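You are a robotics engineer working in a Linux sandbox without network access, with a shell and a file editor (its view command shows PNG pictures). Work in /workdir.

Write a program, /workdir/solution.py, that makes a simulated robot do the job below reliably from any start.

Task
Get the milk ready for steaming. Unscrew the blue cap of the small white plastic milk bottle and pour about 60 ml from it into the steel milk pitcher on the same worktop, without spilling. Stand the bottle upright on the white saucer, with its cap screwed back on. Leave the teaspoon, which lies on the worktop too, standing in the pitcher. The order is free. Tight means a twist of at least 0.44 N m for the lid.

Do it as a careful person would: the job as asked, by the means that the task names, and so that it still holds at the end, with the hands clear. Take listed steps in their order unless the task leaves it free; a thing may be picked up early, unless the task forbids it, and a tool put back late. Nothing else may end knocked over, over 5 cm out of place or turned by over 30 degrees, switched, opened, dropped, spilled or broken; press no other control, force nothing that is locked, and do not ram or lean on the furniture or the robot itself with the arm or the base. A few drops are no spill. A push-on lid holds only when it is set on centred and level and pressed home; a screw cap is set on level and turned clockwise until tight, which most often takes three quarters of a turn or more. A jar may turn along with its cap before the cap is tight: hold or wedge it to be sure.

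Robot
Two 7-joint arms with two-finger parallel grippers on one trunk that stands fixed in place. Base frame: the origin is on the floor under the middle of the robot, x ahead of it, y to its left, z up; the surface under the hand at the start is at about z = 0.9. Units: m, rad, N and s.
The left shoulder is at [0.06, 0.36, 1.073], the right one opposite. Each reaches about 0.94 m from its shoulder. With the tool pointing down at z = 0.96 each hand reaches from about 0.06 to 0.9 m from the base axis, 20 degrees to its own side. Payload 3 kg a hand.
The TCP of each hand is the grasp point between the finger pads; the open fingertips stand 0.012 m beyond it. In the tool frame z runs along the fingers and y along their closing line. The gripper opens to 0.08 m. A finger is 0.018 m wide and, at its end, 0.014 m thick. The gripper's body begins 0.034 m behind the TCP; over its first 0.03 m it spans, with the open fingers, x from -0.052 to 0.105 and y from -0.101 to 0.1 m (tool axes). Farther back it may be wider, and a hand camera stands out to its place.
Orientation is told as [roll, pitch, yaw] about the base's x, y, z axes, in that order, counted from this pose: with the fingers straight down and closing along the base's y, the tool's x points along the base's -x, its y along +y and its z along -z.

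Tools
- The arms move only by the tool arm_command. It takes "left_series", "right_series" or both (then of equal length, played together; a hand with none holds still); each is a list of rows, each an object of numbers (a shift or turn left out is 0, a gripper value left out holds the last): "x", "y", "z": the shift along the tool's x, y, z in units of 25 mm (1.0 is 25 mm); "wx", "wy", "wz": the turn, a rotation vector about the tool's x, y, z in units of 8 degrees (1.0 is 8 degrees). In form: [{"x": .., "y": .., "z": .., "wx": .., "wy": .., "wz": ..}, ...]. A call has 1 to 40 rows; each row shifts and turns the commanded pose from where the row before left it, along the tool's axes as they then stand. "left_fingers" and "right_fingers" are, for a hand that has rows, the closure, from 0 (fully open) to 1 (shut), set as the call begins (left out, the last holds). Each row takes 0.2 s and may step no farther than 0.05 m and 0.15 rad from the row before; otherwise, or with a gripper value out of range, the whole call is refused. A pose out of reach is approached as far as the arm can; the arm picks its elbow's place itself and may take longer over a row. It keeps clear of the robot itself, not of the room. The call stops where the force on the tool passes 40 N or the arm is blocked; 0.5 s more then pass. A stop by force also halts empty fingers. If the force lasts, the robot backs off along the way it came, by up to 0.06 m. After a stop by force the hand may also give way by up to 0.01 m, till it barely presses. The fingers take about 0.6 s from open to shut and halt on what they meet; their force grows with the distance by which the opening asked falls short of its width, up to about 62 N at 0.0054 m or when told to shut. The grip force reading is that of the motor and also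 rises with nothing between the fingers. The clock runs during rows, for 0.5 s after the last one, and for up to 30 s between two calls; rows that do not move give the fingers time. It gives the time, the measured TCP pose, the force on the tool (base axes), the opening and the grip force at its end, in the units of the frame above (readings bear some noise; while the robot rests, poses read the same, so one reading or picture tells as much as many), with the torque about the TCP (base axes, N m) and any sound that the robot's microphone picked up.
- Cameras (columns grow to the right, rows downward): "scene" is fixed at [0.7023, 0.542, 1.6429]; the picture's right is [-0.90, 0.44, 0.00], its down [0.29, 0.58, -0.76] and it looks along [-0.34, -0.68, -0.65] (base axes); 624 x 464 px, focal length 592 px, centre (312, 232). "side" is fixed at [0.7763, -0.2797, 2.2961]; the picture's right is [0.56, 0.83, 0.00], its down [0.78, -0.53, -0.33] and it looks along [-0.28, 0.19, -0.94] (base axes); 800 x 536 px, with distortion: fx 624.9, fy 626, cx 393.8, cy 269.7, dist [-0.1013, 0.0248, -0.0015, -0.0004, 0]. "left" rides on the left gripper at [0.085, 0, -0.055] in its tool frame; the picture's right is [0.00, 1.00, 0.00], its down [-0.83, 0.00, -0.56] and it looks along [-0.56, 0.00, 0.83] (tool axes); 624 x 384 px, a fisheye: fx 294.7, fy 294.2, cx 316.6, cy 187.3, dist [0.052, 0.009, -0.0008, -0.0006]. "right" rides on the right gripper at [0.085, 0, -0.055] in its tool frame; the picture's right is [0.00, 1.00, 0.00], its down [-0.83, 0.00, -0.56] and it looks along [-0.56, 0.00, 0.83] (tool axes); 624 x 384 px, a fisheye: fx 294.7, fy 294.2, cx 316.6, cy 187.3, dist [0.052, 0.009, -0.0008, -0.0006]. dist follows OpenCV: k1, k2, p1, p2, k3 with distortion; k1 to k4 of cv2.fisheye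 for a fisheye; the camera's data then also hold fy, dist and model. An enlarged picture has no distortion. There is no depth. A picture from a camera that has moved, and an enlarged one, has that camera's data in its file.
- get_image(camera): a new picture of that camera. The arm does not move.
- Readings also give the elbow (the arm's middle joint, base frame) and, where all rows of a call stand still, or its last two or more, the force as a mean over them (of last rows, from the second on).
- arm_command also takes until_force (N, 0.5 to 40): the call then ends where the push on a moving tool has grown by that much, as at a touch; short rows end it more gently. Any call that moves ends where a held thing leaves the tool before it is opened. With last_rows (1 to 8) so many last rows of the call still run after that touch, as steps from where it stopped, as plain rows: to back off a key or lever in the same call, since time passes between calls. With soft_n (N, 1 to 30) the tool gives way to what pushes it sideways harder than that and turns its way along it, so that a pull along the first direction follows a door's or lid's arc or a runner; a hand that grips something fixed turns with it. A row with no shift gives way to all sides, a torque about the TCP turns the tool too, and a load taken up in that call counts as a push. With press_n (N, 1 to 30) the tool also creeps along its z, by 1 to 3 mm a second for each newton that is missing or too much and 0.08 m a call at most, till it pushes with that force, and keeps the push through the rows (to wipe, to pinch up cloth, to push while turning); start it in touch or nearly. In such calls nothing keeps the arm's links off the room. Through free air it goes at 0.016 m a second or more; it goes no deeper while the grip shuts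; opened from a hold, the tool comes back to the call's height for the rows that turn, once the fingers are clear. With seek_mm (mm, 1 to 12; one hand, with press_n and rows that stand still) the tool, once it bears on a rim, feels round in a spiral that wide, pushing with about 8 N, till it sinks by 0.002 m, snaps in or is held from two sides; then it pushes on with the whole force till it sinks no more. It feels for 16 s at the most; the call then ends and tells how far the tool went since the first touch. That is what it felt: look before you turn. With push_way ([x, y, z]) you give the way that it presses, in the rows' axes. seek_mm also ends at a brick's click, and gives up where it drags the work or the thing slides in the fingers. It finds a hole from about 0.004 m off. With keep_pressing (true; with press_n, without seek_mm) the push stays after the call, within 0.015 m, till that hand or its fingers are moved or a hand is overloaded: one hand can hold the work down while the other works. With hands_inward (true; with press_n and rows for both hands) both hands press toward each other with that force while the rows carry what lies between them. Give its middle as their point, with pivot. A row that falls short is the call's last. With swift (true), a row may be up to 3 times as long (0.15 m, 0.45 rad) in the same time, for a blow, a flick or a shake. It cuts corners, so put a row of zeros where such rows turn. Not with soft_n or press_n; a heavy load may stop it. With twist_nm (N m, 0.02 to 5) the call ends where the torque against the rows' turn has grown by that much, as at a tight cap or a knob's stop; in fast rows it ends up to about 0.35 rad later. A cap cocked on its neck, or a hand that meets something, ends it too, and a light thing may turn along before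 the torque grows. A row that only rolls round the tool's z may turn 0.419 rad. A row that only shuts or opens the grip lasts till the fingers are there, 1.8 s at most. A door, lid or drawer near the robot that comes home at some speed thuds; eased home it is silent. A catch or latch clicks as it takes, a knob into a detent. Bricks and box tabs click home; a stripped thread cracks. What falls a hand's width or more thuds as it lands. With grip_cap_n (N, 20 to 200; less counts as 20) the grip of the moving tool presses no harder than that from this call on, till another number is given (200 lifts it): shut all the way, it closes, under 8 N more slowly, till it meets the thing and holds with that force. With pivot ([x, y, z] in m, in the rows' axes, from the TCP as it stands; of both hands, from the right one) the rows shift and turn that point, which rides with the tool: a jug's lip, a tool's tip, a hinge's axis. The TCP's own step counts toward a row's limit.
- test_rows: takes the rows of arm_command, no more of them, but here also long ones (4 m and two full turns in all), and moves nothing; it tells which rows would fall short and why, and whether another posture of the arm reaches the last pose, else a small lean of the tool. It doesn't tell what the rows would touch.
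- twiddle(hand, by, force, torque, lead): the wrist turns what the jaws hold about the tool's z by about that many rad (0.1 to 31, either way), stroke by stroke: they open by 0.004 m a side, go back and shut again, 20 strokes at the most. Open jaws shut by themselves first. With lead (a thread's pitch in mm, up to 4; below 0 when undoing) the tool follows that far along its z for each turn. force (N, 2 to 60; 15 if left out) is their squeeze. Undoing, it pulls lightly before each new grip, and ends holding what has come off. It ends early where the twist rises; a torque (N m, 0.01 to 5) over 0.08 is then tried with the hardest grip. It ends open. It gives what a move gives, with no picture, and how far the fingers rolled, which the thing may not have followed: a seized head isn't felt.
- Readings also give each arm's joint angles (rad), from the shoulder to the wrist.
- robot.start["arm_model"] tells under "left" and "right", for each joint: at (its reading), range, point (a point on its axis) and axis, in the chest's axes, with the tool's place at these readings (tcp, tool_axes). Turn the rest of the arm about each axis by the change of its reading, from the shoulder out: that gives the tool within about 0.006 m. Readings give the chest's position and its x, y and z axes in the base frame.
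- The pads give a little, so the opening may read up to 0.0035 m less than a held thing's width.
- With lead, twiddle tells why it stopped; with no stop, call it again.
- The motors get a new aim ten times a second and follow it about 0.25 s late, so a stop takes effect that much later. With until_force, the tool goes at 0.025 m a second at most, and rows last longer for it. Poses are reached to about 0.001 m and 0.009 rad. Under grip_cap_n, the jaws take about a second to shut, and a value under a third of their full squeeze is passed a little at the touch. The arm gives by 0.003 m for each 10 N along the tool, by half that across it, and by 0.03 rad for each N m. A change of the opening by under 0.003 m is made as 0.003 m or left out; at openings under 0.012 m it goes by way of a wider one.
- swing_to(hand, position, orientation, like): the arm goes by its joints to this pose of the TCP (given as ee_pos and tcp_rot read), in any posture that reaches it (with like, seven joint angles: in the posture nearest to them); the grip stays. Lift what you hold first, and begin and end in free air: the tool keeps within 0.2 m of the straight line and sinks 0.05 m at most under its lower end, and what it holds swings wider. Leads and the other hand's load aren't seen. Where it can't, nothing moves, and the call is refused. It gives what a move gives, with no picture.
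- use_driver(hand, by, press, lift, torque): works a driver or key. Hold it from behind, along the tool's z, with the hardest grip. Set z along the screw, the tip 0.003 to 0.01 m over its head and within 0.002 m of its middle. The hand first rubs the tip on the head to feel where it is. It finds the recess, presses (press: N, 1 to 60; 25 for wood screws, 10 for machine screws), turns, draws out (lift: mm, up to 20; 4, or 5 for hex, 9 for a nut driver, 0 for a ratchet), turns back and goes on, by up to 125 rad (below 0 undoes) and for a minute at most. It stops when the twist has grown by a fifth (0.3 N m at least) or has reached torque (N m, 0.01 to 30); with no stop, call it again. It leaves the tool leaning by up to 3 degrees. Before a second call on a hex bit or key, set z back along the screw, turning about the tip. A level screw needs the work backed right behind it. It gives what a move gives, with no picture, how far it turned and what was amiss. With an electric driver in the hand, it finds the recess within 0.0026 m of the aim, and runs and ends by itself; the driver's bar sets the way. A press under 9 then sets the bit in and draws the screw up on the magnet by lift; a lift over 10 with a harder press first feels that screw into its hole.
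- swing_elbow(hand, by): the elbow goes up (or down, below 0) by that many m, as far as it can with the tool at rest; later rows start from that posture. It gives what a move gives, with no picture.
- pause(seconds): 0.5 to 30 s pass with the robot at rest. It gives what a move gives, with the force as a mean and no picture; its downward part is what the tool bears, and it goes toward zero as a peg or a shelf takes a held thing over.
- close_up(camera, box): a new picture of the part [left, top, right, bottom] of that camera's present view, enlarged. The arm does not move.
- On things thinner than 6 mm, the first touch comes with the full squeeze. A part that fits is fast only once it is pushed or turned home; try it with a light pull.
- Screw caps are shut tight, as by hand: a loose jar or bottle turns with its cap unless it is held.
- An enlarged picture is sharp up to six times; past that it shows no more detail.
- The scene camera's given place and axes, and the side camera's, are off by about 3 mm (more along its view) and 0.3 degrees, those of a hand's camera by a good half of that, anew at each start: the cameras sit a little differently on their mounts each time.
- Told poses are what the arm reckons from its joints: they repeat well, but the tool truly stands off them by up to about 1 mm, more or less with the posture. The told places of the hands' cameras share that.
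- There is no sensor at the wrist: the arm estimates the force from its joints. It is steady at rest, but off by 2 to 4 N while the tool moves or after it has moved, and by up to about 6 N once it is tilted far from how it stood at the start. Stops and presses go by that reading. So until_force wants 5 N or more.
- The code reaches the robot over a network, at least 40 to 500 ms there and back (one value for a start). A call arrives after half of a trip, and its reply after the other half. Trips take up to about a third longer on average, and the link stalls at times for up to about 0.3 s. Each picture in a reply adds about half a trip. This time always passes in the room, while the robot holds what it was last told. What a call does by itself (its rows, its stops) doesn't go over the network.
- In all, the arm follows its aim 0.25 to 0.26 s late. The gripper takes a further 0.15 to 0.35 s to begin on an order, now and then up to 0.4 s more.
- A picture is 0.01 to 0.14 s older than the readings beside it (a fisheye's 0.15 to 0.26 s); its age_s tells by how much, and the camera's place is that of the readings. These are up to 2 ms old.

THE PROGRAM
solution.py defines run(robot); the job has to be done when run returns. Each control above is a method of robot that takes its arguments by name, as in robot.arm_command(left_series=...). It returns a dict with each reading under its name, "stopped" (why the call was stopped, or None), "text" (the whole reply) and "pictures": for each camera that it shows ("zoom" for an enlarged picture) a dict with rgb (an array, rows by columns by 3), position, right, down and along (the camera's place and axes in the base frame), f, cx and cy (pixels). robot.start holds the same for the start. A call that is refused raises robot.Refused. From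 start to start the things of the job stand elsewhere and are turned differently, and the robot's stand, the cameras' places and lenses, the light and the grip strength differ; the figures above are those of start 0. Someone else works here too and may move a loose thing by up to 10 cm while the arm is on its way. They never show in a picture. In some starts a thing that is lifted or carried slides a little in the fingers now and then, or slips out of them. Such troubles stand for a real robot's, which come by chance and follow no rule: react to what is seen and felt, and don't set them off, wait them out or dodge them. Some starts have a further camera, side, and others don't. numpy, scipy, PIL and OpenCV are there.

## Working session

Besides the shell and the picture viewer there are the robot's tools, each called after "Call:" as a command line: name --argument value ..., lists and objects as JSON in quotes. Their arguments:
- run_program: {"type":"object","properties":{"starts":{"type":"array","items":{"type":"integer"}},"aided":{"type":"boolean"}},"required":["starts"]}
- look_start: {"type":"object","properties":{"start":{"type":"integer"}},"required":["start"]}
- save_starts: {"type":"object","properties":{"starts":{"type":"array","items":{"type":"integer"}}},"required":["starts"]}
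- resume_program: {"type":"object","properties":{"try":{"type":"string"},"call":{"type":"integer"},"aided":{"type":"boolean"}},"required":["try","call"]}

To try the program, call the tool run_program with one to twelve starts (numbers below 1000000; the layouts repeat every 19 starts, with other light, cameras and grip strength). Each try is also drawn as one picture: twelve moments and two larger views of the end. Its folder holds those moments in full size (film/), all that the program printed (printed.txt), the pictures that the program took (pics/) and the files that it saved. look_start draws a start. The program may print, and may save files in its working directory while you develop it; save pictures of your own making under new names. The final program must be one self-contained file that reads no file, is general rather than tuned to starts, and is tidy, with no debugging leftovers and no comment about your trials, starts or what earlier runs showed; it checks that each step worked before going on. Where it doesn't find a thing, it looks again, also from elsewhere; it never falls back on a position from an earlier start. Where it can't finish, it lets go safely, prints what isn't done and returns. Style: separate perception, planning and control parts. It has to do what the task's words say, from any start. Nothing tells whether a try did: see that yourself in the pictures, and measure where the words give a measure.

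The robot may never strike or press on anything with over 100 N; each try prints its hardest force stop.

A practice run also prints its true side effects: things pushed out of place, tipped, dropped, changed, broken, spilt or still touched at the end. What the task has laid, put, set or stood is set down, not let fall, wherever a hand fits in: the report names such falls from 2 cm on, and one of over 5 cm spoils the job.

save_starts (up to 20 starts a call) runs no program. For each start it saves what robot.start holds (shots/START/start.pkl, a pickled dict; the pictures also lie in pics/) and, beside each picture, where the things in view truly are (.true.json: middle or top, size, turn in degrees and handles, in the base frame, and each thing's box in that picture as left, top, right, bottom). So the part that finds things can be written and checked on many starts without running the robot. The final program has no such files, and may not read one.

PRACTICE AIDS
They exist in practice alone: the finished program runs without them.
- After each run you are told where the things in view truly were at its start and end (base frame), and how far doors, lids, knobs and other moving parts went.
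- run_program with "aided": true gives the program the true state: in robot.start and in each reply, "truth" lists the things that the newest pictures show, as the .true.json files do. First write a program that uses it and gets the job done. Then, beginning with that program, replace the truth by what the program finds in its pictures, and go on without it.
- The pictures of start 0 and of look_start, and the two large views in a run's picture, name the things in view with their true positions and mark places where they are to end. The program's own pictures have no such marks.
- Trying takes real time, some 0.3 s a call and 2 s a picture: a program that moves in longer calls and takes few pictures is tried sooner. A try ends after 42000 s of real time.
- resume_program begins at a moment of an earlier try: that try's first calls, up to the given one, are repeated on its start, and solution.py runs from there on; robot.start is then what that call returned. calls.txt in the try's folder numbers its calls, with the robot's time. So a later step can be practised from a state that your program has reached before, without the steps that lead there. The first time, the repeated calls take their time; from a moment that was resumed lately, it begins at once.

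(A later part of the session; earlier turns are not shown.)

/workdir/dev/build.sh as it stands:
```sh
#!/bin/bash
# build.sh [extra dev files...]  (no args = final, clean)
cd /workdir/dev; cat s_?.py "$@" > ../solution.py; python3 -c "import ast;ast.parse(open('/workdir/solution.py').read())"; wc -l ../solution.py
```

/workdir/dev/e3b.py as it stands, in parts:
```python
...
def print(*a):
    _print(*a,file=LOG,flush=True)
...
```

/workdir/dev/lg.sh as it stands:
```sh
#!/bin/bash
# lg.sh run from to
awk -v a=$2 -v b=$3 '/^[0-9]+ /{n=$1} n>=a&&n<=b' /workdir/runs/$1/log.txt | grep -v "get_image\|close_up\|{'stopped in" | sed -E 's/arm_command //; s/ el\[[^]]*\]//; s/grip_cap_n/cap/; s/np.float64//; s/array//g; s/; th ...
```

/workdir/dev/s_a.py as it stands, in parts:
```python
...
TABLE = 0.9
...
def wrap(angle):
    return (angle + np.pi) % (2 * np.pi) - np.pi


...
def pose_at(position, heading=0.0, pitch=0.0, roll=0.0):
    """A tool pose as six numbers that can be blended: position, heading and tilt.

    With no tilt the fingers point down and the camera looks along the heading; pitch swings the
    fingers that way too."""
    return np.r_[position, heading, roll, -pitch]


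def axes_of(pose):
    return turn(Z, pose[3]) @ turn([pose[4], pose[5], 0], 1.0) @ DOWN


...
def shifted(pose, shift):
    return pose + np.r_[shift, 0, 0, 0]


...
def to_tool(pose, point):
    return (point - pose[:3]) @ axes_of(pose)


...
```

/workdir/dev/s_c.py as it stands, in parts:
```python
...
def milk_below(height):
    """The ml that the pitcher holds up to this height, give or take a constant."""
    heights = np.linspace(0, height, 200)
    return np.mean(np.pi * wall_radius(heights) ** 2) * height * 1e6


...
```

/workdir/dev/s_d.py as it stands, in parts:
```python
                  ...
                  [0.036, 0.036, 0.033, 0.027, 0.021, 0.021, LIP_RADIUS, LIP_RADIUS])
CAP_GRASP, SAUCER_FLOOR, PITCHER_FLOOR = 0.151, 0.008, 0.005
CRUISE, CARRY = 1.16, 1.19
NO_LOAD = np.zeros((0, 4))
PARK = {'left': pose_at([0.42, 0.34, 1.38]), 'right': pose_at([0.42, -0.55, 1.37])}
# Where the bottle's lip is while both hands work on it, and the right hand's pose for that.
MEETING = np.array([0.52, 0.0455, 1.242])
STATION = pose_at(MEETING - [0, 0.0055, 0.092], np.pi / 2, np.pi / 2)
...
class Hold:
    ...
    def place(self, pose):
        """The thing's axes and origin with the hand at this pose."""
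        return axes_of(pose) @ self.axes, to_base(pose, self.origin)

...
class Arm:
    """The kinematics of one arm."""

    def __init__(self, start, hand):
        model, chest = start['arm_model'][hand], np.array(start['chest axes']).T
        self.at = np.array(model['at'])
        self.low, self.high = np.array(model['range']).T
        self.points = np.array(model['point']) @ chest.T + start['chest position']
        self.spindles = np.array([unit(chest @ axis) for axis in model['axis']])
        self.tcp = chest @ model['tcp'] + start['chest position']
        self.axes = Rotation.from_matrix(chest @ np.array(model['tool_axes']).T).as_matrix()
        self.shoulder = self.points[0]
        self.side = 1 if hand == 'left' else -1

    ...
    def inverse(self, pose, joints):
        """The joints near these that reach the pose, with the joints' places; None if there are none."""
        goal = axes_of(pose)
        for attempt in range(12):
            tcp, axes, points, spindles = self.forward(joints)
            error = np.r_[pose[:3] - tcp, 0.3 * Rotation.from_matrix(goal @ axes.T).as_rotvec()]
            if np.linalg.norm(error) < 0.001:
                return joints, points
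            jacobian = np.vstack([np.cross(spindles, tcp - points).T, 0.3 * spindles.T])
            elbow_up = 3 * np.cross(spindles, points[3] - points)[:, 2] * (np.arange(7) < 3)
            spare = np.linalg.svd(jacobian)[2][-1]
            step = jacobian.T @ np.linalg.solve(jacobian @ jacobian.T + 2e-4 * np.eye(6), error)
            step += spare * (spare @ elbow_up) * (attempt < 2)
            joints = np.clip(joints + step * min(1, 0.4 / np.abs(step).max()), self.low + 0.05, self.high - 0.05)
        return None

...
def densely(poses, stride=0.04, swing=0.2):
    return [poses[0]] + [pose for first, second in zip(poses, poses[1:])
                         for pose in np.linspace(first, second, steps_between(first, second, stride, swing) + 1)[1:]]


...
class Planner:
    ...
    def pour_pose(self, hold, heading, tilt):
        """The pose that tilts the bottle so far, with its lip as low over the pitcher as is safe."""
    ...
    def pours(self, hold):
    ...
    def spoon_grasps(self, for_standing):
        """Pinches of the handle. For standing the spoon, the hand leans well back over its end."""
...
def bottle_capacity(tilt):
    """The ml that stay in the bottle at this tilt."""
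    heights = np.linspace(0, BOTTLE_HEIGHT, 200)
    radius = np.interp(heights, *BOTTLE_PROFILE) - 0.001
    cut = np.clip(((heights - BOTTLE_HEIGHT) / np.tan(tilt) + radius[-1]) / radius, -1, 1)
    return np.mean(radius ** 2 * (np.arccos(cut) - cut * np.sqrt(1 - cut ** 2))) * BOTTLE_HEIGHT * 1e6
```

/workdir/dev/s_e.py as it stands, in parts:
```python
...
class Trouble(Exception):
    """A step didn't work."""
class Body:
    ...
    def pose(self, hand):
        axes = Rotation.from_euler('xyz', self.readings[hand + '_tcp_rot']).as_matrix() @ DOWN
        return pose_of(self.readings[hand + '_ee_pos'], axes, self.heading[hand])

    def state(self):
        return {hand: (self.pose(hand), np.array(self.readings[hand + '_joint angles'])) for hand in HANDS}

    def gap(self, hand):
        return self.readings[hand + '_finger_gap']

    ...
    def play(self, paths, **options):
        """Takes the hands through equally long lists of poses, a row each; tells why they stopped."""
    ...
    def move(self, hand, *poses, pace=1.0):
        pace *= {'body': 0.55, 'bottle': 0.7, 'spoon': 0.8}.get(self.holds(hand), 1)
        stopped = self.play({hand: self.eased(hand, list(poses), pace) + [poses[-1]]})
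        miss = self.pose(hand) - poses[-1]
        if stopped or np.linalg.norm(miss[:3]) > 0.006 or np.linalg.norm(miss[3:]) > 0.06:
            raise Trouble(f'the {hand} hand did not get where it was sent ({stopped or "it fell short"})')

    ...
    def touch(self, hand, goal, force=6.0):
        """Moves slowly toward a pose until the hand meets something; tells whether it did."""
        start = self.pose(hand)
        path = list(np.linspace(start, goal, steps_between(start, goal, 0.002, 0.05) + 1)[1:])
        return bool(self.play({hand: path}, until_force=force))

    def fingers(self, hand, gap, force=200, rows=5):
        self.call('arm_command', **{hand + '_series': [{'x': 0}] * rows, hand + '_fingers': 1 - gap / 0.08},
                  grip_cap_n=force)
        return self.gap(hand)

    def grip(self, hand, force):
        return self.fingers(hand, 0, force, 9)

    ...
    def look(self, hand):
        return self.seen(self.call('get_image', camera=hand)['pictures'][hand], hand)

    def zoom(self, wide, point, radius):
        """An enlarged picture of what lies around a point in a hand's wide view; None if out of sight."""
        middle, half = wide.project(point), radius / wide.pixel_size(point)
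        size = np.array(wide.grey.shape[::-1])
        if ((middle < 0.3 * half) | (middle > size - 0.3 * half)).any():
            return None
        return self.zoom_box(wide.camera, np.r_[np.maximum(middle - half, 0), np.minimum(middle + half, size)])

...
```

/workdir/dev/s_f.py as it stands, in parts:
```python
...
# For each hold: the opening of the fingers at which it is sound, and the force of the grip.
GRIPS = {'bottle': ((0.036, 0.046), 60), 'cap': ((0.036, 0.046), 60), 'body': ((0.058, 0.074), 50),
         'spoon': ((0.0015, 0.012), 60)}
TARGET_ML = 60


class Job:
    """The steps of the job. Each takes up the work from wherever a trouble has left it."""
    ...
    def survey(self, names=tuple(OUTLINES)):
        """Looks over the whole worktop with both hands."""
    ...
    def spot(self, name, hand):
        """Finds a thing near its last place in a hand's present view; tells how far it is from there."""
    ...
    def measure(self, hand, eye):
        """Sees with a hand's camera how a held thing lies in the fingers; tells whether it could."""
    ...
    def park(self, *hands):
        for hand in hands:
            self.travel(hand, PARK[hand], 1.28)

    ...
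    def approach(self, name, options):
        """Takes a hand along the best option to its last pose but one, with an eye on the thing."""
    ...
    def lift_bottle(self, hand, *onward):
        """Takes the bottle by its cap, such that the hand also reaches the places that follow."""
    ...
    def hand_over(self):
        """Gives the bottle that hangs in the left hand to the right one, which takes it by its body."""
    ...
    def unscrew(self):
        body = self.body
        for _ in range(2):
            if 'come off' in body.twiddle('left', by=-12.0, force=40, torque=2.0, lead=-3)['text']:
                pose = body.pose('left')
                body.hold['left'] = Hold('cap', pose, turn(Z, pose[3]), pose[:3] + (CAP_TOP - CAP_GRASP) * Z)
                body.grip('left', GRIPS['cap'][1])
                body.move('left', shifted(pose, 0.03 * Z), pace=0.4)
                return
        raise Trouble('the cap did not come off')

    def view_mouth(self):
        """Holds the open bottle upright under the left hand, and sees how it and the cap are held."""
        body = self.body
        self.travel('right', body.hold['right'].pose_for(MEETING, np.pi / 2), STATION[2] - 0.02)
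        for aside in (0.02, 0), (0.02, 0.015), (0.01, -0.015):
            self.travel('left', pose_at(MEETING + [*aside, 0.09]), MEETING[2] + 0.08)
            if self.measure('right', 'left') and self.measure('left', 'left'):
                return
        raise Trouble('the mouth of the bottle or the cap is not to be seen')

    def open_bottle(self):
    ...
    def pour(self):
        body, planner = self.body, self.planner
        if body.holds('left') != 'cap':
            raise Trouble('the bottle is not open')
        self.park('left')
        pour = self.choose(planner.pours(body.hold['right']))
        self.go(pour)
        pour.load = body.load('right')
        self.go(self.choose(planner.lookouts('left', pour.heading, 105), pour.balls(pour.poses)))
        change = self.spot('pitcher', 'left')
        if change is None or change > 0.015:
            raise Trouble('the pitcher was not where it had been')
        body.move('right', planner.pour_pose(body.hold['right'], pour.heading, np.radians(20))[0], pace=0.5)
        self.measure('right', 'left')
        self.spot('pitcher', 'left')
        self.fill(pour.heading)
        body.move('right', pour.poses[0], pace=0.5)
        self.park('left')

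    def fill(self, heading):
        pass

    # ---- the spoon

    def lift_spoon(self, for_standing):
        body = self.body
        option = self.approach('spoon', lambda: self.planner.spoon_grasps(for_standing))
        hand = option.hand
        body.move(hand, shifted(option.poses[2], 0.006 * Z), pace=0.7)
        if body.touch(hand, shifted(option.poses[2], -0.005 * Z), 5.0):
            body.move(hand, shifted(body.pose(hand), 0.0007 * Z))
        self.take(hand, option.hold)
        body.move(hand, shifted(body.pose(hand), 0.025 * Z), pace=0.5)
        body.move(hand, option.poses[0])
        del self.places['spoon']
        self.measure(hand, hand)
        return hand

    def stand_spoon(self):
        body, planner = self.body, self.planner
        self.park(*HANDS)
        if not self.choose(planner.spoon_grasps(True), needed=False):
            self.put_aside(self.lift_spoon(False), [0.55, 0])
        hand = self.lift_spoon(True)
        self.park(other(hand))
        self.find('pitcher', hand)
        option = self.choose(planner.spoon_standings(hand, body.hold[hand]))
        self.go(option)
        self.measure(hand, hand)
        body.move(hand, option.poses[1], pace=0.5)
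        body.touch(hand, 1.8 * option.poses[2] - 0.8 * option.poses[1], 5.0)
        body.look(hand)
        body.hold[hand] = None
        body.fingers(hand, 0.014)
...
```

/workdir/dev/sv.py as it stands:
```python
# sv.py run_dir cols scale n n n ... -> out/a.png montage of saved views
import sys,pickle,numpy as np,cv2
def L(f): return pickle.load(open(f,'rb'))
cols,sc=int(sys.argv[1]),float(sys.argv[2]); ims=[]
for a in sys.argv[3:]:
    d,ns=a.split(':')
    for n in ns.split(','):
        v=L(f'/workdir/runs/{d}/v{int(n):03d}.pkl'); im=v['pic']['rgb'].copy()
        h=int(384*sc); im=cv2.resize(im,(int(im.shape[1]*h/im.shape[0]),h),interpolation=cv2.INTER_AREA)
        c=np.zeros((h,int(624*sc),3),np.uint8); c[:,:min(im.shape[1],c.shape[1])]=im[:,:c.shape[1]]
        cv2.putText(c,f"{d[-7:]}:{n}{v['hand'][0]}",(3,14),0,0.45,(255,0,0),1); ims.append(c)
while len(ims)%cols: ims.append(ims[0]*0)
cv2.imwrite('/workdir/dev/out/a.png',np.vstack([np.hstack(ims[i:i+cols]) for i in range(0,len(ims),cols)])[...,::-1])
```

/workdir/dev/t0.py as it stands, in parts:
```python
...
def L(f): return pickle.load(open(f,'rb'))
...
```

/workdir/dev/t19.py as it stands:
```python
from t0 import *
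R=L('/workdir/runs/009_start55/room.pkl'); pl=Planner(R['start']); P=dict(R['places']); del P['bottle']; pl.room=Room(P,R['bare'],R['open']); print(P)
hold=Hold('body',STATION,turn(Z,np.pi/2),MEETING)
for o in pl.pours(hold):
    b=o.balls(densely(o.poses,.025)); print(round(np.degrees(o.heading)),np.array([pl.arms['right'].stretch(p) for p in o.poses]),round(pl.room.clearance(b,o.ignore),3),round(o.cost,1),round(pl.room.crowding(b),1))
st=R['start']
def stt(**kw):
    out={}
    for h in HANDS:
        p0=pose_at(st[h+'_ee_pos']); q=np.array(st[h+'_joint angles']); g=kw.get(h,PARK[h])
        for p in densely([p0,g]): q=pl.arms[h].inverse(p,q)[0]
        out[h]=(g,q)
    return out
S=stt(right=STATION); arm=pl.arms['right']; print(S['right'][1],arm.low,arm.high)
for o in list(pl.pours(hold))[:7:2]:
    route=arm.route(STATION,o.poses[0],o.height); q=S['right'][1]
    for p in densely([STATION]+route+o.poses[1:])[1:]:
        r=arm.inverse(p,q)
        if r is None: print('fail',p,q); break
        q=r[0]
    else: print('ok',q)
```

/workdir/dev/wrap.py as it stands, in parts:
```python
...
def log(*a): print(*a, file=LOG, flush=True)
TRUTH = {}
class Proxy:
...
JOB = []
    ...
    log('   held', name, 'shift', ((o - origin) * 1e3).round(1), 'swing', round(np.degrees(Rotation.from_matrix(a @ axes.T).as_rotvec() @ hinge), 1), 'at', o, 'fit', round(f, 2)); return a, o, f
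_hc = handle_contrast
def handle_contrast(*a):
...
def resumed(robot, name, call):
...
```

Call:
resume_program --try "009_start47" --call 82 --aided true

```text
start 47: the program ran to its end; ended at 237 s after 22 calls; force stops 0; side effects: milk is still touched; milk/cap is still touched; picture: runs/011_start47/film.png
truly, at the start (base frame, m): milk bottle middle [0.466, -0.132, 0.976], turned -86.0 degrees; milk pitcher middle [0.532, 0.04, 0.948], turned 150.0 degrees; saucer middle [0.735, -0.116, 0.909], turned 135.0 degrees; teaspoon middle [0.699, 0.195, 0.907], turned -150.0 degrees; lid middle [0.466, -0.132, 1.048], turned -86.0 degrees; steam wand middle [0.521, 0.425, 1.104], turned to 42.0 degrees (shut 0.0, open 65.0); power button middle [0.545, 0.505, 1.164], slid to -0.0 (shut 0.0, open 0.002); chocolate syrup lid middle [0.338, -0.434, 1.104], turned to 163.0 degrees (shut 0.0, open 165.0); espresso button middle [0.571, 0.517, 1.164], slid to -0.0 (shut 0.0, open 0.002); stemmed glass middle [0.405, -0.365, 0.981], turned 90.0 degrees; long coffee button middle [0.596, 0.529, 1.164], slid to -0.0 (shut 0.0, open 0.002); steam dial middle [0.587, 0.515, 1.123], turned to 0.0 degrees (shut 0.0, open -60.0); shot glass middle [0.561, -0.409, 0.934], turned 20.0 degrees; rinse button middle [0.622, 0.54, 1.164], slid to -0.0 (shut 0.0, open 0.002); shot glass middle [0.513, -0.48, 0.934], turned 130.0 degrees; chocolate syrup bottle middle [0.357, -0.473, 1.003], turned 116.0 degrees
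truly, at the end (base frame, m): milk bottle middle [0.521, 0.048, 1.167], turned -138.0 degrees; milk pitcher middle [0.532, 0.04, 0.948], turned 150.0 degrees; saucer middle [0.735, -0.116, 0.909], turned 135.0 degrees; teaspoon middle [0.699, 0.195, 0.907], turned -150.0 degrees; lid middle [0.521, 0.047, 1.239], turned -132.0 degrees; steam wand middle [0.521, 0.425, 1.104], turned to 42.0 degrees (shut 0.0, open 65.0); stemmed glass middle [0.405, -0.365, 0.981], turned 90.0 degrees
truly, parts that move: steam wand turns from 0 (shut) to 65 (open) degrees: 42 at the start, 42 to 42 on the way, 42 at the end; power button slides from 0 (shut) to 2 (open) mm: -0 at the start, -0 to -0 on the way, -0 at the end; chocolate syrup lid turns from 0 (shut) to 165 (open) degrees: 163 at the start, 163 to 163 on the way, 163 at the end; espresso button slides from 0 (shut) to 2 (open) mm: -0 at the start, -0 to -0 on the way, -0 at the end; long coffee button slides from 0 (shut) to 2 (open) mm: -0 at the start, -0 to -0 on the way, -0 at the end; steam dial turns from 0 (shut) to -60 (open) degrees: 0 at the start, 0 to 0 on the way, 0 at the end; rinse button slides from 0 (shut) to 2 (open) mm: -0 at the start, -0 to -0 on the way, -0 at the end
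```

Call:
resume_program --try "009_start47" --call 95 --aided true

```text
start 47: the program ran to its end; ended at 256 s after 13 calls; force stops 0; side effects: milk/cap is still touched; picture: runs/012_start47/film.png
truly, at the start (base frame, m): milk bottle middle [0.466, -0.132, 0.976], turned -86.0 degrees; milk pitcher middle [0.532, 0.04, 0.948], turned 150.0 degrees; saucer middle [0.735, -0.116, 0.909], turned 135.0 degrees; teaspoon middle [0.699, 0.195, 0.907], turned -150.0 degrees; lid middle [0.466, -0.132, 1.048], turned -86.0 degrees; steam wand middle [0.521, 0.425, 1.104], turned to 42.0 degrees (shut 0.0, open 65.0); power button middle [0.545, 0.505, 1.164], slid to -0.0 (shut 0.0, open 0.002); chocolate syrup lid middle [0.338, -0.434, 1.104], turned to 163.0 degrees (shut 0.0, open 165.0); espresso button middle [0.571, 0.517, 1.164], slid to -0.0 (shut 0.0, open 0.002); stemmed glass middle [0.405, -0.365, 0.981], turned 90.0 degrees; long coffee button middle [0.596, 0.529, 1.164], slid to -0.0 (shut 0.0, open 0.002); steam dial middle [0.587, 0.515, 1.123], turned to 0.0 degrees (shut 0.0, open -60.0); shot glass middle [0.561, -0.409, 0.934], turned 20.0 degrees; rinse button middle [0.622, 0.54, 1.164], slid to -0.0 (shut 0.0, open 0.002); shot glass middle [0.513, -0.48, 0.934], turned 130.0 degrees; chocolate syrup bottle middle [0.357, -0.473, 1.003], turned 116.0 degrees
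truly, at the end (base frame, m): milk bottle middle [0.531, -0.176, 0.983], turned -66.0 degrees; milk pitcher middle [0.532, 0.04, 0.948], turned 150.0 degrees; saucer middle [0.735, -0.116, 0.909], turned 135.0 degrees; teaspoon middle [0.699, 0.195, 0.907], turned -150.0 degrees; lid middle [0.533, -0.175, 1.055], turned -60.0 degrees; syrup cap middle [0.403, -0.569, 1.202], turned 130.0 degrees; stemmed glass middle [0.405, -0.365, 0.981], turned 90.0 degrees; shot glass middle [0.561, -0.409, 0.934], turned 20.0 degrees; chocolate syrup lid middle [0.338, -0.434, 1.104], turned to 163.0 degrees (shut 0.0, open 165.0); shot glass middle [0.513, -0.48, 0.934], turned 130.0 degrees; syrup bottle middle [0.403, -0.569, 1.054], turned 130.0 degrees; chocolate syrup bottle middle [0.357, -0.473, 1.003], turned 116.0 degrees; coffee bean bag middle [0.527, -0.665, 1.002]; sprinkle dish middle [0.538, -0.562, 0.923], turned 90.0 degrees
truly, parts that move: steam wand turns from 0 (shut) to 65 (open) degrees: 42 at the start, 42 to 42 on the way, 42 at the end; power button slides from 0 (shut) to 2 (open) mm: -0 at the start, -0 to -0 on the way, -0 at the end; chocolate syrup lid turns from 0 (shut) to 165 (open) degrees: 163 at the start, 163 to 163 on the way, 163 at the end; espresso button slides from 0 (shut) to 2 (open) mm: -0 at the start, -0 to -0 on the way, -0 at the end; long coffee button slides from 0 (shut) to 2 (open) mm: -0 at the start, -0 to -0 on the way, -0 at the end; steam dial turns from 0 (shut) to -60 (open) degrees: 0 at the start, 0 to 0 on the way, 0 at the end; rinse button slides from 0 (shut) to 2 (open) mm: -0 at the start, -0 to -0 on the way, -0 at the end
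```

```bash
cd /workdir/dev; cat ../runs/010_start55/log.txt; grep "yaw\|T lid" ../runs/011_start47/log.txt | tr -s ' ' | cut -c1-80; ./lg.sh 012_start47 96 110 150; python3 sv.py 3 0.8 012_start47:96,98,100,101,103,106
```

```text
      T milk bottle [0.52, 0.047, 1.165] -54.0 1
      T milk pitcher [0.65, 0.201, 0.948] -103.0 0
      T saucer [0.675, -0.167, 0.909] 140.0 0
      T teaspoon [0.563, 0.143, 0.907] 93.0 0
      T lid [0.42, 0.34, 1.376] -144.0 0
{'left': (array([ 0.4204,  0.3403,  1.379 ,  0.    , -0.007 ,  0.004 ]), array([ 0.002, -0.464,  0.031,  1.731,  0.021,  1.88 ,  0.037])), 'right': (array([ 0.5202,  0.0396,  1.1502,  1.5728, -0.0041, -1.5748]), array([ 2.149, -0.363, -1.578,  2.218,  1.691,  0.916, -2.375]))}
 T lid [0.52, 0.046, 1.24] -130.0 1
 T lid [0.52, 0.047, 1.24] -130.0 1
 T lid [0.519, 0.046, 1.24] -128.0 1
 yaw 20.4 torque [-0.07, 0.27, -0.91] [0.11, 0.09, 1.06]
 T lid [0.519, 0.046, 1.24] -124.0 1
 yaw 24.6 torque [-0.26, 0.07, -1.0] [0.21, 0.27, 1.06]
 T lid [0.519, 0.046, 1.24] -120.0 1
 yaw 28.6 torque [-0.05, -0.05, -0.89] [0.29, 0.26, 0.92]
 T lid [0.52, 0.046, 1.24] -116.0 1
 yaw 33.1 torque [-0.1, -0.05, -0.66] [0.34, 0.2, 0.77]
 T lid [0.52, 0.046, 1.24] -112.0 1
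 yaw 37.2 torque [-0.06, -0.21, -0.38] [0.36, 0.11, 0.55]
 T lid [0.52, 0.046, 1.24] -107.0 1
 yaw 41.5 torque [0.02, -0.03, -0.39] [0.13, 0.06, 0.63]
 T lid [0.52, 0.046, 1.24] -103.0 1
 yaw 45.9 torque [0.08, -0.29, -0.27] [0.28, 0.12, 0.44]
 T lid [0.52, 0.046, 1.24] -99.0 1
 yaw 50.1 torque [-0.05, 0.15, -0.3] [0.31, 0.19, 0.35]
 T lid [0.521, 0.046, 1.24] -95.0 1
 yaw 53.8 torque [-0.2, -0.05, -0.12] [0.19, 0.15, 0.28]
 T lid [0.52, 0.046, 1.24] -91.0 1
 yaw 57.7 torque [-0.07, 0.25, -0.19] [0.13, 0.03, 0.29]
 T lid [0.52, 0.046, 1.24] -95.0 1
 yaw 54.1 torque [0.1, -0.15, -0.13] [0.31, 0.07, 0.21]
 T lid [0.52, 0.046, 1.24] -99.0 1
 yaw 50.1 torque [-0.02, 0.03, -0.37] [0.35, 0.15, 0.27]
 T lid [0.52, 0.046, 1.24] -103.0 1
 yaw 46.2 torque [-0.06, -0.14, -0.07] [0.41, 0.12, 0.1]
 T lid [0.52, 0.046, 1.24] -107.0 1
 yaw 42.3 torque [0.07, 0.19, 0.11] [0.32, -0.01, 0.06]
 T lid [0.52, 0.046, 1.24] -110.0 1
 yaw 38.6 torque [-0.08, -0.2, 0.34] [0.43, 0.01, -0.08]
 T lid [0.52, 0.046, 1.24] -114.0 1
 yaw 34.9 torque [-0.03, -0.06, 0.19] [0.4, -0.08, -0.1]
 T lid [0.52, 0.046, 1.24] -118.0 1
 yaw 31.1 torque [0.17, -0.03, 0.35] [0.58, -0.09, -0.2]
 T lid [0.52, 0.047, 1.24] -122.0 1
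 yaw 27.4 torque [-0.01, 0.02, 0.45] [0.68, -0.13, -0.42]
 T lid [0.52, 0.047, 1.24] -126.0 1
 yaw 23.5 torque [-0.08, -0.27, 0.69] [0.61, -0.03, -0.56]
 T lid [0.52, 0.047, 1.24] -130.0 1
 yaw 19.2 torque [-0.11, -0.08, 0.71] [0.64, -0.05, -0.53]
 T lid [0.521, 0.047, 1.239] -132.0 1
 yaw 16.3 torque [-0.09, -0.17, 1.31] [0.41, -0.15, -0.96]
97 t=245.6  {left: 5, left_fingers: 0.375, cap: 200} | l [0.5372, -0.1583, 1.0474] [0.002, 0.012, -0.819] F[0.8, 1.0, 2.0] g0.0502 0.0 
      T milk bottle [0.536, -0.16, 0.977] -95.0 2
      T lid [0.535, -0.162, 1.049] -88.0 2
      T milk bottle [0.536, -0.159, 0.977] -95.0 2
99 t=247.9  {left: 5, left_fingers: 0.0, cap: 200} | l [0.5372, -0.158, 1.0468] [0.0, 0.012, -0.819] F[1.4, 0.7, 1.6] g0.08 0.0 
      T milk bottle [0.531, -0.165, 0.979] -95.0 7
      T lid [0.524, -0.172, 1.051] -88.0 7
102 t=249.8  {left: 4} | l [0.5368, -0.1584, 1.0553] [0.004, 0.014, -0.819] F[0.5, 0.2, -5.3] g0.08 0.0 
      T milk bottle [0.524, -0.171, 0.985] -95.0 1
      T lid [0.524, -0.172, 1.057] -88.0 1
      T milk bottle [0.524, -0.17, 0.985] -95.0 1
104 t=251.2  {left: 3} | l [0.5377, -0.1581, 1.0477] [0.002, 0.012, -0.818] F[-0.1, 0.9, -2.2] g0.08 0.0 
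      T milk bottle [0.525, -0.17, 0.977] -95.0 1
      T lid [0.524, -0.172, 1.049] -88.0 1
105 t=254.4  {left: 13} | l [0.5368, -0.1572, 1.0475] [-0.004, 0.014, -0.323] F[0.0, 0.5, 1.8] g0.08 0.0 
      T milk bottle [0.531, -0.175, 0.977] -66.0 1
      T lid [0.532, -0.176, 1.049] -60.0 1
107 t=256.1  {left: 4} | l [0.5373, -0.1579, 1.0556] [0.002, 0.014, -0.321] F[1.8, 0.0, -3.1] g0.08 0.0 
      T milk bottle [0.532, -0.175, 0.985] -66.0 1
      T lid [0.532, -0.176, 1.057] -60.0 1
      T milk bottle [0.532, -0.176, 0.985] -66.0 1
```

View /workdir/dev/out/a.png

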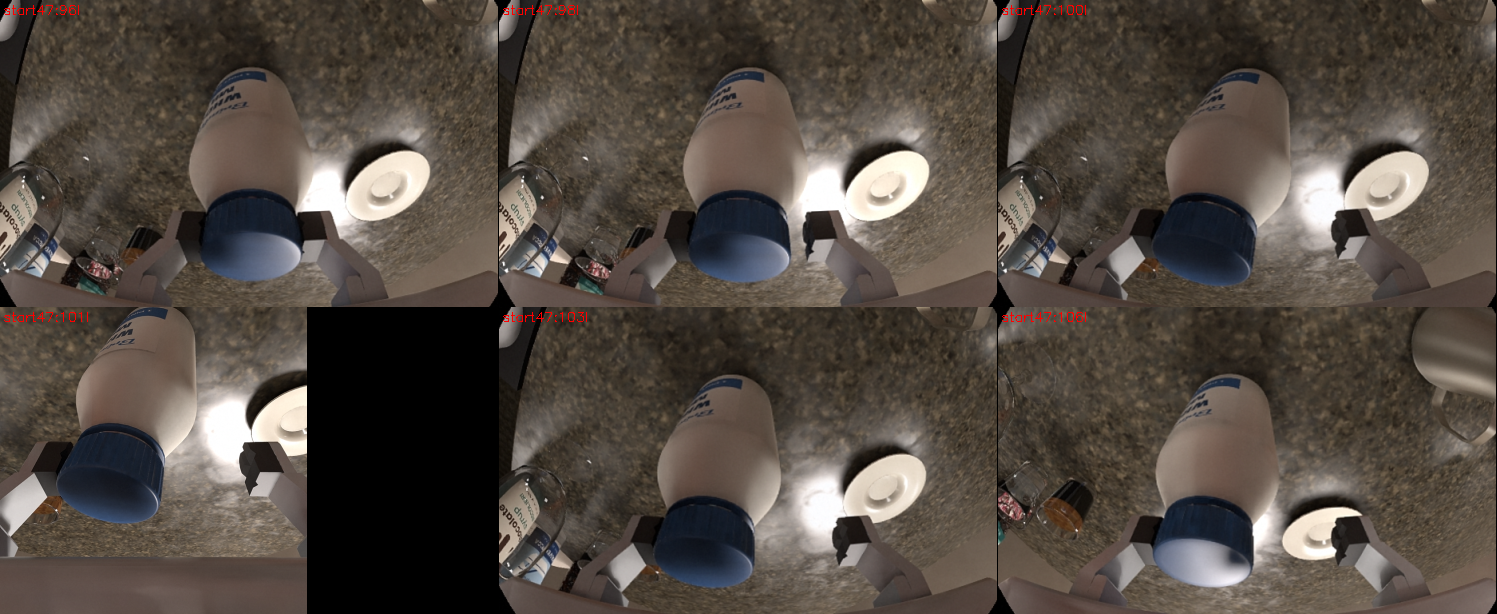

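```bash
cd /workdir/dev; grep -h "held body" ../runs/009_start*/log.txt | awk '{print $0}' | sed -E 's/ +held body shift//; s/at \[[^]]*\]//' | tr -s ' ' | paste - - - - | cut -c1-200 | head -14
cat >> t19.py <<'E'
S=L('/workdir/runs/010_start55/state.pkl')
for o in list(pl.pours(hold))[:7:3]:
    route=arm.route(STATION,o.poses[0],o.height); q=S['right'][1]; print()
    for k,p in enumerate(densely([STATION]+route+o.poses[1:])[1:]):
        r=arm.inverse(p,q)
        if r is None: print('fail',p,q); break
        q=r[0]
        if k%2==0: print(q,r[1][3])
E
python3 t19.py | tail -22
cat > x1.py <<'E'
def run(robot):
    try: experiment(robot)
    except Exception: log(traceback.format_exc()); print(traceback.format_exc()[-300:])
def experiment(robot):
    job = resumed(robot, '009_start47', 95); b = job.body
    b.hold['left'] = None; p = b.pose('left'); A = axes_of(p)
    def test(tag):
        b.fingers('left', 0.06); b.look('left'); d = np.array(TRUTH['lid']['centre']) - b.pose('left')[:3]; log('   >>>', tag, 'offset', d @ A)
        return abs(d @ A[:, 1]) < 0.004
    b.grip('left', 20)
    if test('regrip'): return
    b.fingers('left', 0.046); b.move('left', shifted(p, -0.003 * Z), pace=.3)
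    if test('press 3'): return
    b.fingers('left', 0.046); b.move('left', shifted(p, -0.007 * Z), pace=.3)
    if test('press 7'): return
    b.fingers('left', 0.046); b.move('left', shifted(p, -0.007 * Z) + [0, 0, 0, .5, 0, 0], pace=.3); A = axes_of(b.pose('left'))
    if test('press 7 turn'): return
E
./build.sh wrap.py x1.py
```

```text
 [ 1.7 1.6 -2.6] swing -1.1 fit 0.61	 [ 2.7 2.3 -2.1] swing -1.2 fit 0.61	 [ -9.6 -11. -4.4] swing 0.1 fit 0.22	 [-0.2 -0.2 0.7] swing -0.1 fit 0.61
 [-0.1 0.1 0. ] swing 0.3 fit 0.61	 [ 2.7 0.5 -3.4] swing -0.7 fit 0.57	 [ 8. -1.1 -0.1] swing -2.3 fit 0.24	 [ 0.5 0.4 -0.5] swing 0.5 fit 0.55
 [-0.1 -0.3 0.7] swing -1.2 fit 0.55	 [ 1.9 1.9 -2.5] swing -1.5 fit 0.61	 [-7.1 -6.8 -1.1] swing 7.7 fit 0.21	 [-0.1 0.2 0.5] swing -1.1 fit 0.62
 [0.1 0.1 0. ] swing 1.1 fit 0.63	 [ 1.7 1.7 -2.5] swing -2.6 fit 0.6	 [ 8.5 -27.2 -11.1] swing 3.8 fit 0.18	 [-1. 0.2 2.7] swing -0.2 fit 0.69
 [ 0.1 -0.4 -0.1] swing 0.0 fit 0.7	 [ 2.3 1.2 -1.4] swing -0.8 fit 0.63	 [0.4 3.3 4.1] swing 3.3 fit 0.27	 [0. 0.1 0.1] swing 0.4 fit 0.63
 [-0. -0.2 -0.2] swing -0.0 fit 0.64	 [ 1.8 1.5 -2.5] swing -1.1 fit 0.62	 [ 20.4 -9.4 -12.2] swing -0.6 fit 0.26	 [-0.5 -0.3 0.8] swing -0.1 fit 0.66
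 [ 0. -0.1 0.1] swing -0.3 fit 0.66	 [ 2.7 0. -2. ] swing -1.7 fit 0.64	 [25.8 23.8 8. ] swing -6.1 fit 0.07	 [ 1.4 2.6 -0.1] swing 0.1 fit 0.64
 [-0.4 -0. 0.2] swing 0.4 fit 0.64	 [ 1.9 1.7 -2.5] swing -0.7 fit 0.59	 [24.2 16.2 6.2] swing 0.5 fit 0.06	 [0.1 0.3 0.8] swing -0.7 fit 0.59
 [-0.3 0.1 0.1] swing -0.3 fit 0.59	 [ 1.9 2. -3.1] swing -1.5 fit 0.59	 [ 16.2 -19.2 -14.1] swing -11.0 fit 0.22	 [-0. 2.8 0.1] swing -0.0 fit 0.6
 [-0. -0.1 0.1] swing 0.5 fit 0.6	 [ 1. 1.8 -2.4] swing -0.8 fit 0.62		
93 [0.59 0.58 0.59 0.61 0.66] 0.046 9.7 0.0
103 [0.63 0.62 0.63 0.64 0.68] 0.043 9.2 0.0
113 [0.67 0.67 0.67 0.67 0.7 ] 0.04 8.8 0.0
123 [0.72 0.71 0.71 0.71 0.72] 0.041 9.2 0.0
133 [0.76 0.76 0.76 0.75 0.74] 0.043 10.2 0.0
143 [0.81 0.81 0.8  0.78 0.76] 0.044 11.3 0.0
153 [0.85 0.85 0.84 0.82 0.78] 0.044 12.4 0.0
163 [0.9  0.89 0.88 0.85 0.8 ] 0.044 13.4 0.0
[ 1.49  0.04 -1.04  2.23  1.89  1.25 -2.3 ] [-2.86 -1.73 -2.86  0.1  -2.86 -0.58 -3.65] [2.86 1.73 2.86 3.04 2.86 3.12 2.08]
ok [ 1.09  0.48 -0.45  1.58  0.26  1.05 -0.35]
ok [ 0.99  0.54 -0.42  1.49  0.29  1.1  -0.76]
ok [ 0.85  0.64 -0.32  1.3   0.28  1.2  -1.13]
ok [ 0.74  0.83 -0.26  0.96  0.28  1.37 -1.46]

[ 2.44 -0.21 -1.83  2.16  1.93  0.85 -2.41] [ 0.18 -0.35  1.38]
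fail [ 0.59  0.12  1.14  1.09  0.   -1.46] [ 2.72 -0.26 -2.02  2.04  2.12  0.62 -2.54]

[ 2.52 -0.28 -1.95  2.1   1.74  0.93 -2.33] [ 0.2  -0.36  1.37]
fail [ 0.61  0.11  1.14  1.48 -0.   -1.46] [ 2.77 -0.35 -2.15  1.97  1.7   0.83 -2.29]

[ 2.57 -0.31 -2.02  2.06  1.61  1.03 -2.27] [ 0.21 -0.37  1.36]
fail [ 0.61  0.1   1.14  1.81 -0.   -1.48] [ 2.81 -0.42 -2.23  1.89  1.46  1.05 -2.18]
1489 ../solution.py
```

Call:
resume_program --try "009_start47" --call 95 --aided true

```text
start 47: the program ran to its end; ended at 257 s after 9 calls; force stops 0; side effects: milk/cap is still touched; picture: runs/013_start47/film.png
truly, at the start (base frame, m): milk bottle middle [0.466, -0.132, 0.976], turned -86.0 degrees; milk pitcher middle [0.532, 0.04, 0.948], turned 150.0 degrees; saucer middle [0.735, -0.116, 0.909], turned 135.0 degrees; teaspoon middle [0.699, 0.195, 0.907], turned -150.0 degrees; lid middle [0.466, -0.132, 1.048], turned -86.0 degrees; steam wand middle [0.521, 0.425, 1.104], turned to 42.0 degrees (shut 0.0, open 65.0); power button middle [0.545, 0.505, 1.164], slid to -0.0 (shut 0.0, open 0.002); chocolate syrup lid middle [0.338, -0.434, 1.104], turned to 163.0 degrees (shut 0.0, open 165.0); espresso button middle [0.571, 0.517, 1.164], slid to -0.0 (shut 0.0, open 0.002); stemmed glass middle [0.405, -0.365, 0.981], turned 90.0 degrees; long coffee button middle [0.596, 0.529, 1.164], slid to -0.0 (shut 0.0, open 0.002); steam dial middle [0.587, 0.515, 1.123], turned to 0.0 degrees (shut 0.0, open -60.0); shot glass middle [0.561, -0.409, 0.934], turned 20.0 degrees; rinse button middle [0.622, 0.54, 1.164], slid to -0.0 (shut 0.0, open 0.002); shot glass middle [0.513, -0.48, 0.934], turned 130.0 degrees; chocolate syrup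 bottle middle [0.357, -0.473, 1.003], turned 116.0 degrees
truly, at the end (base frame, m): milk bottle middle [0.537, -0.16, 0.977], turned -95.0 degrees; milk pitcher middle [0.532, 0.04, 0.948], turned 150.0 degrees; saucer middle [0.735, -0.116, 0.909], turned 135.0 degrees; teaspoon middle [0.699, 0.195, 0.907], turned -150.0 degrees; lid middle [0.536, -0.162, 1.049], turned -88.0 degrees; syrup cap middle [0.403, -0.569, 1.202], turned 130.0 degrees; stemmed glass middle [0.405, -0.365, 0.981], turned 90.0 degrees; shot glass middle [0.561, -0.409, 0.934], turned 20.0 degrees; chocolate syrup lid middle [0.338, -0.434, 1.104], turned to 163.0 degrees (shut 0.0, open 165.0); shot glass middle [0.513, -0.48, 0.934], turned 130.0 degrees; syrup bottle middle [0.403, -0.569, 1.054], turned 130.0 degrees; chocolate syrup bottle middle [0.357, -0.473, 1.003], turned 116.0 degrees; coffee bean bag middle [0.527, -0.665, 1.002]; sprinkle dish middle [0.538, -0.562, 0.923], turned 90.0 degrees
truly, parts that move: steam wand turns from 0 (shut) to 65 (open) degrees: 42 at the start, 42 to 42 on the way, 42 at the end; power button slides from 0 (shut) to 2 (open) mm: -0 at the start, -0 to -0 on the way, -0 at the end; chocolate syrup lid turns from 0 (shut) to 165 (open) degrees: 163 at the start, 163 to 163 on the way, 163 at the end; espresso button slides from 0 (shut) to 2 (open) mm: -0 at the start, -0 to -0 on the way, -0 at the end; long coffee button slides from 0 (shut) to 2 (open) mm: -0 at the start, -0 to -0 on the way, -0 at the end; steam dial turns from 0 (shut) to -60 (open) degrees: 0 at the start, 0 to 0 on the way, 0 at the end; rinse button slides from 0 (shut) to 2 (open) mm: -0 at the start, -0 to -0 on the way, -0 at the end
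3)
                              ~~~~~~^^^^^^^^^^^^^^^^^^^^^^^^^^^^^^^^^^^^^^^^^
  File "solution.py", line 983, in move
    raise Trouble(f'the {hand} hand did not get where it was sent ({stopped or "it fell short"})')
<run_path>.Trouble: the left hand did not get where it was sent (it fell short)
```

```bash
cd /workdir/dev; ./lg.sh 013_start47 96 130 150 | grep -v "T lid"
```

```text
96 t=246.0  {left: 9, left_fingers: 1.0, cap: 20} | l [0.537, -0.1583, 1.0475] [0.002, 0.012, -0.819] F[0.0, 1.0, 1.7] g0.0412 17.9 
97 t=248.1  {left: 5, left_fingers: 0.25, cap: 200} | l [0.5371, -0.1582, 1.0473] [0.0, 0.012, -0.819] F[1.0, 1.0, 2.0] g0.0601 0.0 
      T milk bottle [0.534, -0.161, 0.978] -95.0 4
   >>> regrip offset [-0.0008 -0.0091 -0.0027]
99 t=250.1  {left: 5, left_fingers: 0.425, cap: 200} | l [0.537, -0.1581, 1.0473] [-0.003, 0.012, -0.818] F[0.7, 1.0, 2.6] g0.0462 0.1 
      T milk bottle [0.537, -0.159, 0.977] -95.0 1
100 t=251.3  {left: 3} | l [0.5368, -0.1589, 1.0474] [0.0, 0.01, -0.82] F[-0.8, 0.8, 7.4] g0.0462 0.1 
      T milk bottle [0.537, -0.159, 0.977] -95.0 2
101 t=253.8  {left: 5, left_fingers: 0.25, cap: 200} | l [0.5368, -0.1585, 1.0473] [-0.002, 0.01, -0.82] F[0.3, -0.7, -0.6] g0.0601 0.1 
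      T milk bottle [0.534, -0.161, 0.978] -95.0 4
   >>> press 3 offset [-0.0007 -0.0087 -0.0027]
103 t=255.8  {left: 5, left_fingers: 0.425, cap: 200} | l [0.5369, -0.1584, 1.0473] [-0.003, 0.01, -0.82] F[0.2, -0.4, -0.3] g0.046 0.1 
      T milk bottle [0.537, -0.159, 0.977] -95.0 1
104 t=257.0  {left: 3} | l [0.5371, -0.1595, 1.0477] [0.003, 0.012, -0.822] F[-0.2, 0.7, 16.6] g0.046 0.0 
      T milk bottle [0.537, -0.16, 0.977] -95.0 2
   TROUBLE the left hand did not get where it was sent (it fell short)
Traceback (most recent call last):
  File "solution.py", line 1474, in run
    try: experiment(robot)
         ~~~~~~~~~~^^^^^^^
  File "solution.py", line 1486, in experiment
    b.fingers('left', 0.046); b.move('left', shifted(p, -0.007 * Z), pace=.3)
                              ~~~~~~^^^^^^^^^^^^^^^^^^^^^^^^^^^^^^^^^^^^^^^^^
  File "solution.py", line 983, in move
    raise Trouble(f'the {hand} hand did not get where it was sent ({stopped or "it fell short"})')
<run_path>.Trouble: the left hand did not get where it was sent (it fell short)
```

```bash
cd /workdir/dev; python3 - <<'E'
s=open('s_d.py').read()
s=s.replace('''            joints = np.clip(joints + step * min(1, 0.4 / np.abs(step).max()), self.low + 0.05, self.high - 0.05)''','''            joints = np.clip(joints + step * min(1, 0.4 / np.abs(step).max()), self.low + 0.05, self.high - 0.05)''')
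s=s.replace('''    """The kinematics of one arm."""''','''    """The kinematics of one arm. The robot places the elbow itself, so the shoulder counts as a ball joint."""''')
s=s.replace('''        self.low, self.high = np.array(model['range']).T
''','''        self.low, self.high = np.array([(-np.inf, np.inf)] * 3 + list(model['range'][3:])).T
''')
s=s.replace("CAP_GRASP, SAUCER_FLOOR, PITCHER_FLOOR = 0.151,","CAP_GRASP, SAUCER_FLOOR, PITCHER_FLOOR = 0.152,")
s=s.replace("CRUISE, CARRY = 1.16, 1.19\n","CRUISE, CARRY = 1.16, 1.19\nTARGET_ML = 60\nTILTS = np.radians(np.arange(20, 91, 2.5))\n")
s=s.rstrip('\n')+'''


class Dosing:
    """Steers the bottle's tilt so that the flow eases off as the pitcher fills."""

    def __init__(self, tilt, clock, poured):
        self.capacities = np.array([bottle_capacity(each) for each in TILTS])
        self.tilt, self.clock, self.poured = tilt, clock, poured

    def update(self, clock, poured):
        """Takes a new reading and sets the next tilt. If the target will be met before the next
        reading, tells in how many seconds the bottle has to start tilting back."""
        cycle, gain = clock - self.clock, max(poured - self.poured, 0)
        self.clock, self.poured = clock, poured
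        flow, missing = gain / cycle, TARGET_ML - poured
        wait = missing / max(flow, 0.1) - 0.2 - 0.5 * cycle
        if wait < cycle:
            return max(wait, 0)
        wanted = np.clip(missing / (2.5 * cycle), 2, 8)
        capacity = np.interp(self.tilt, TILTS, self.capacities) - np.clip(gain + 2.5 * (wanted - flow), -5, 20)
        self.tilt = min(np.interp(-capacity, -self.capacities, TILTS), self.tilt + np.radians(8))
        return None

'''
open('s_d.py','w').write(s)
s=open('s_f.py').read()
s=s.replace("TARGET_ML = 60\n","")
s=s.replace("""{'bottle': ((0.036, 0.046), 60), 'cap': ((0.036, 0.046), 60), 'body': ((0.058, 0.074), 50),""","""{'bottle': ((0.036, 0.046), 38), 'cap': ((0.036, 0.046), 38), 'body': ((0.058, 0.074), 50),""")
s=s.replace("""                body.grip('left', GRIPS['cap'][1])
""","")
s=s.replace('''        self.measure('right', 'left')
        self.spot('pitcher', 'left')
        self.fill(pour.heading)
''','''        self.spot('pitcher', 'left')
        self.fill(pour.heading)
''')
s=s.replace('''    def fill(self, heading):
        pass
''','''    def fill(self, heading):
        """Tilts the bottle bit by bit, while the left hand's camera follows the level in the pitcher."""
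        body, pitcher, wide = self.body, self.places['pitcher'], self.body.look('left')
        poses = np.array([self.planner.pour_pose(body.hold['right'], heading, tilt)[0] for tilt in TILTS])

        def tip(tilts):
            if body.play({'right': [np.array([np.interp(tilt, TILTS, each) for each in poses.T]) for tilt in tilts]}):
                raise Trouble('the pouring hand was stopped')

        def gauge(low, high):
            self.level, _ = milk_level(body.zoom(wide, pitcher[:3] + 0.07 * Z, 0.05), pitcher, low, high)
            return milk_below(self.level)

        before = gauge(0.03, 0.07)
        tilt, poured = np.radians(38), 0
        tip(np.linspace(TILTS[0], tilt, 7))
        self.measure('right', 'left')
        while poured < TARGET_ML - 5:
            tip([tilt] * 2)
            dosing, wait = Dosing(tilt, body.readings['clock'] - 1.5, poured), None
            while wait is None:
                poured = gauge(self.level - 0.001, self.level + 0.008) - before
                wait = dosing.update(body.readings['clock'], poured)
                if wait is None:
                    tip(np.linspace(tilt, dosing.tilt, 3)[1:])
                    tilt = dosing.tilt
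            tip([tilt] * int(round(wait / 0.2)) + list(tilt - np.radians([7, 13, 16, 16, 16, 16, 16])))
            poured = gauge(self.level - 0.001, self.level + 0.008) - before
            if poured < TARGET_ML - 5:
                tip(tilt - np.radians([13, 10, 7, 4, 2]))
                tilt -= np.radians(2)
        tip(np.linspace(tilt - np.radians(16), TILTS[0], 10))
        gauge(self.level - 0.002, self.level + 0.003)
''')
open('s_f.py','w').write(s)
s=open('wrap.py').read()
s=s.replace("_hc = handle_contrast",'''_ml = milk_level
def milk_level(*a):
    h, sc = _ml(*a); b = JOB[0].body; log('   level', round(h * 1e3, 1), 'ml', round(milk_below(h), 1), 'score', round(sc, 2), 'tilt', round(np.degrees(np.arccos(b.hold['right'].place(b.pose('right'))[0][2, 2])), 1), 't', b.readings['clock']); return h, sc
_hc = handle_contrast''')
open('wrap.py','w').write(s)
E
cat > x2.py <<'E'
_main = run
def run(robot):
    sp = [t for t in robot.start['truth'] if t['name'] == 'teaspoon'][0]['centre']
    near = lambda x, y: abs(sp[0] - x) + abs(sp[1] - y) < .012
    try:
        if near(.606, .125): spoons(Job(Proxy(robot)), 0)
        elif near(.78, .141): spoons(Job(Proxy(robot)), 1)
        elif near(.573, .096): sticking(Job(Proxy(robot)))
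        else: _main(robot)
    except Exception: log(traceback.format_exc()); print(traceback.format_exc()[-200:])
def spoons(job, v):
    b = job.body; job.survey(); job.park('right')
    k = 0
    for skew, mode in itertools.product((15, 30, 0), ('60', '20', 'pos', 'pre')):
      for sign in (1, -1):
        k += 1; pitch = (-28, -35, -42)[(k + v) % 3]
        def opts():
            for o in job.planner.spoon_grasps(True):
                sk = np.degrees(wrap(o.poses[2][3] - job.places['spoon'][3] - np.pi))
                if o.hand == 'left' and abs(sk - sign * skew) < 2 and abs(np.degrees(-o.poses[2][5]) - pitch) < 1: yield o
        try: o = job.approach('spoon', opts)
        except Trouble: continue
        b.move('left', shifted(o.poses[2], 0.006 * Z), pace=0.7)
        if b.touch('left', shifted(o.poses[2], -0.005 * Z), 5.0): b.move('left', shifted(b.pose('left'), 0.0007 * Z))
        t0 = TRUTH['teaspoon']['tilt']
        if mode == 'pre': b.fingers('left', 0.012); b.fingers('left', 0.009)
        g = b.fingers('left', 0.004, 200, 7) if mode == 'pos' else b.grip('left', 60 if mode == '60' else 20)
        p = b.pose('left'); t1 = TRUTH['teaspoon']['tilt']; b.play({'left': [shifted(p, z * Z) for z in (.003, .007, .01, .01)]}); b.look('left')
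        log('   >>>', skew * sign, mode, pitch, 'was', t0, 'gap', g, b.gap('left'), b.readings['left_gripper_force'], 'tilt', t1, TRUTH['teaspoon']['tilt'], TRUTH['teaspoon']['centre'][2])
        b.play({'left': [shifted(p, z * Z) for z in (.006, .002, .001)]}); b.fingers('left', 0.025); b.move('left', o.poses[0])
        job.places['spoon'] = np.r_[TRUTH['teaspoon']['centre'][:2], TABLE, np.radians(TRUTH['teaspoon']['yaw'])]
def sticking(job):
    b = job.body; job.survey(); job.lift_bottle('left'); job.hand_over(); b.hold['left'] = None; b.fingers('left', 0.06)
    rng = np.random.default_rng(1); top = np.array(TRUTH['lid']['centre']) + 0.008 * Z
    for k, (force, depth) in itertools.product(range(9), ((60, .009), (60, .004), (38, .009), (38, .004), (60, .007))):
        p = pose_at(top - (depth + rng.uniform(-.001, .001)) * Z + np.r_[rng.normal(0, .001, 2), 0], -1.2 + rng.uniform(-.25, .25))
        b.move('left', p); g = b.grip('left', force); b.play({'left': [shifted(p, z * Z) for z in (.001, .002, .002, .002, .001, 0)]})
        b.fingers('left', 0.052); F = np.array(b.readings['left_contact_force']); off = to_tool(b.pose('left'), np.array(TRUTH['lid']['centre']))
        log('   >>>', force, depth, g, b.gap('left'), 'Fy', round(F @ axes_of(p)[:, 1], 1), 'off', round(off[1] * 1e3, 1))
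        if abs(F @ axes_of(p)[:, 1]) > 4: b.fingers('left', 0.08); log('   >>>>> stuck?', b.readings['left_contact_force'], b.gap('left'))
E
./build.sh wrap.py x2.py; python3 t19.py | tail -3
```

```text
1567 ../solution.py
[ 3.65 -0.79 -3.17  1.17  0.77  1.23 -1.77] [ 0.31 -0.23  1.24]
[ 3.75 -0.78 -3.25  1.11  0.48  1.25 -1.59] [ 0.3  -0.21  1.24]
[ 3.83 -0.82 -3.29  0.96  0.2   1.36 -1.43] [ 0.29 -0.19  1.23]
```

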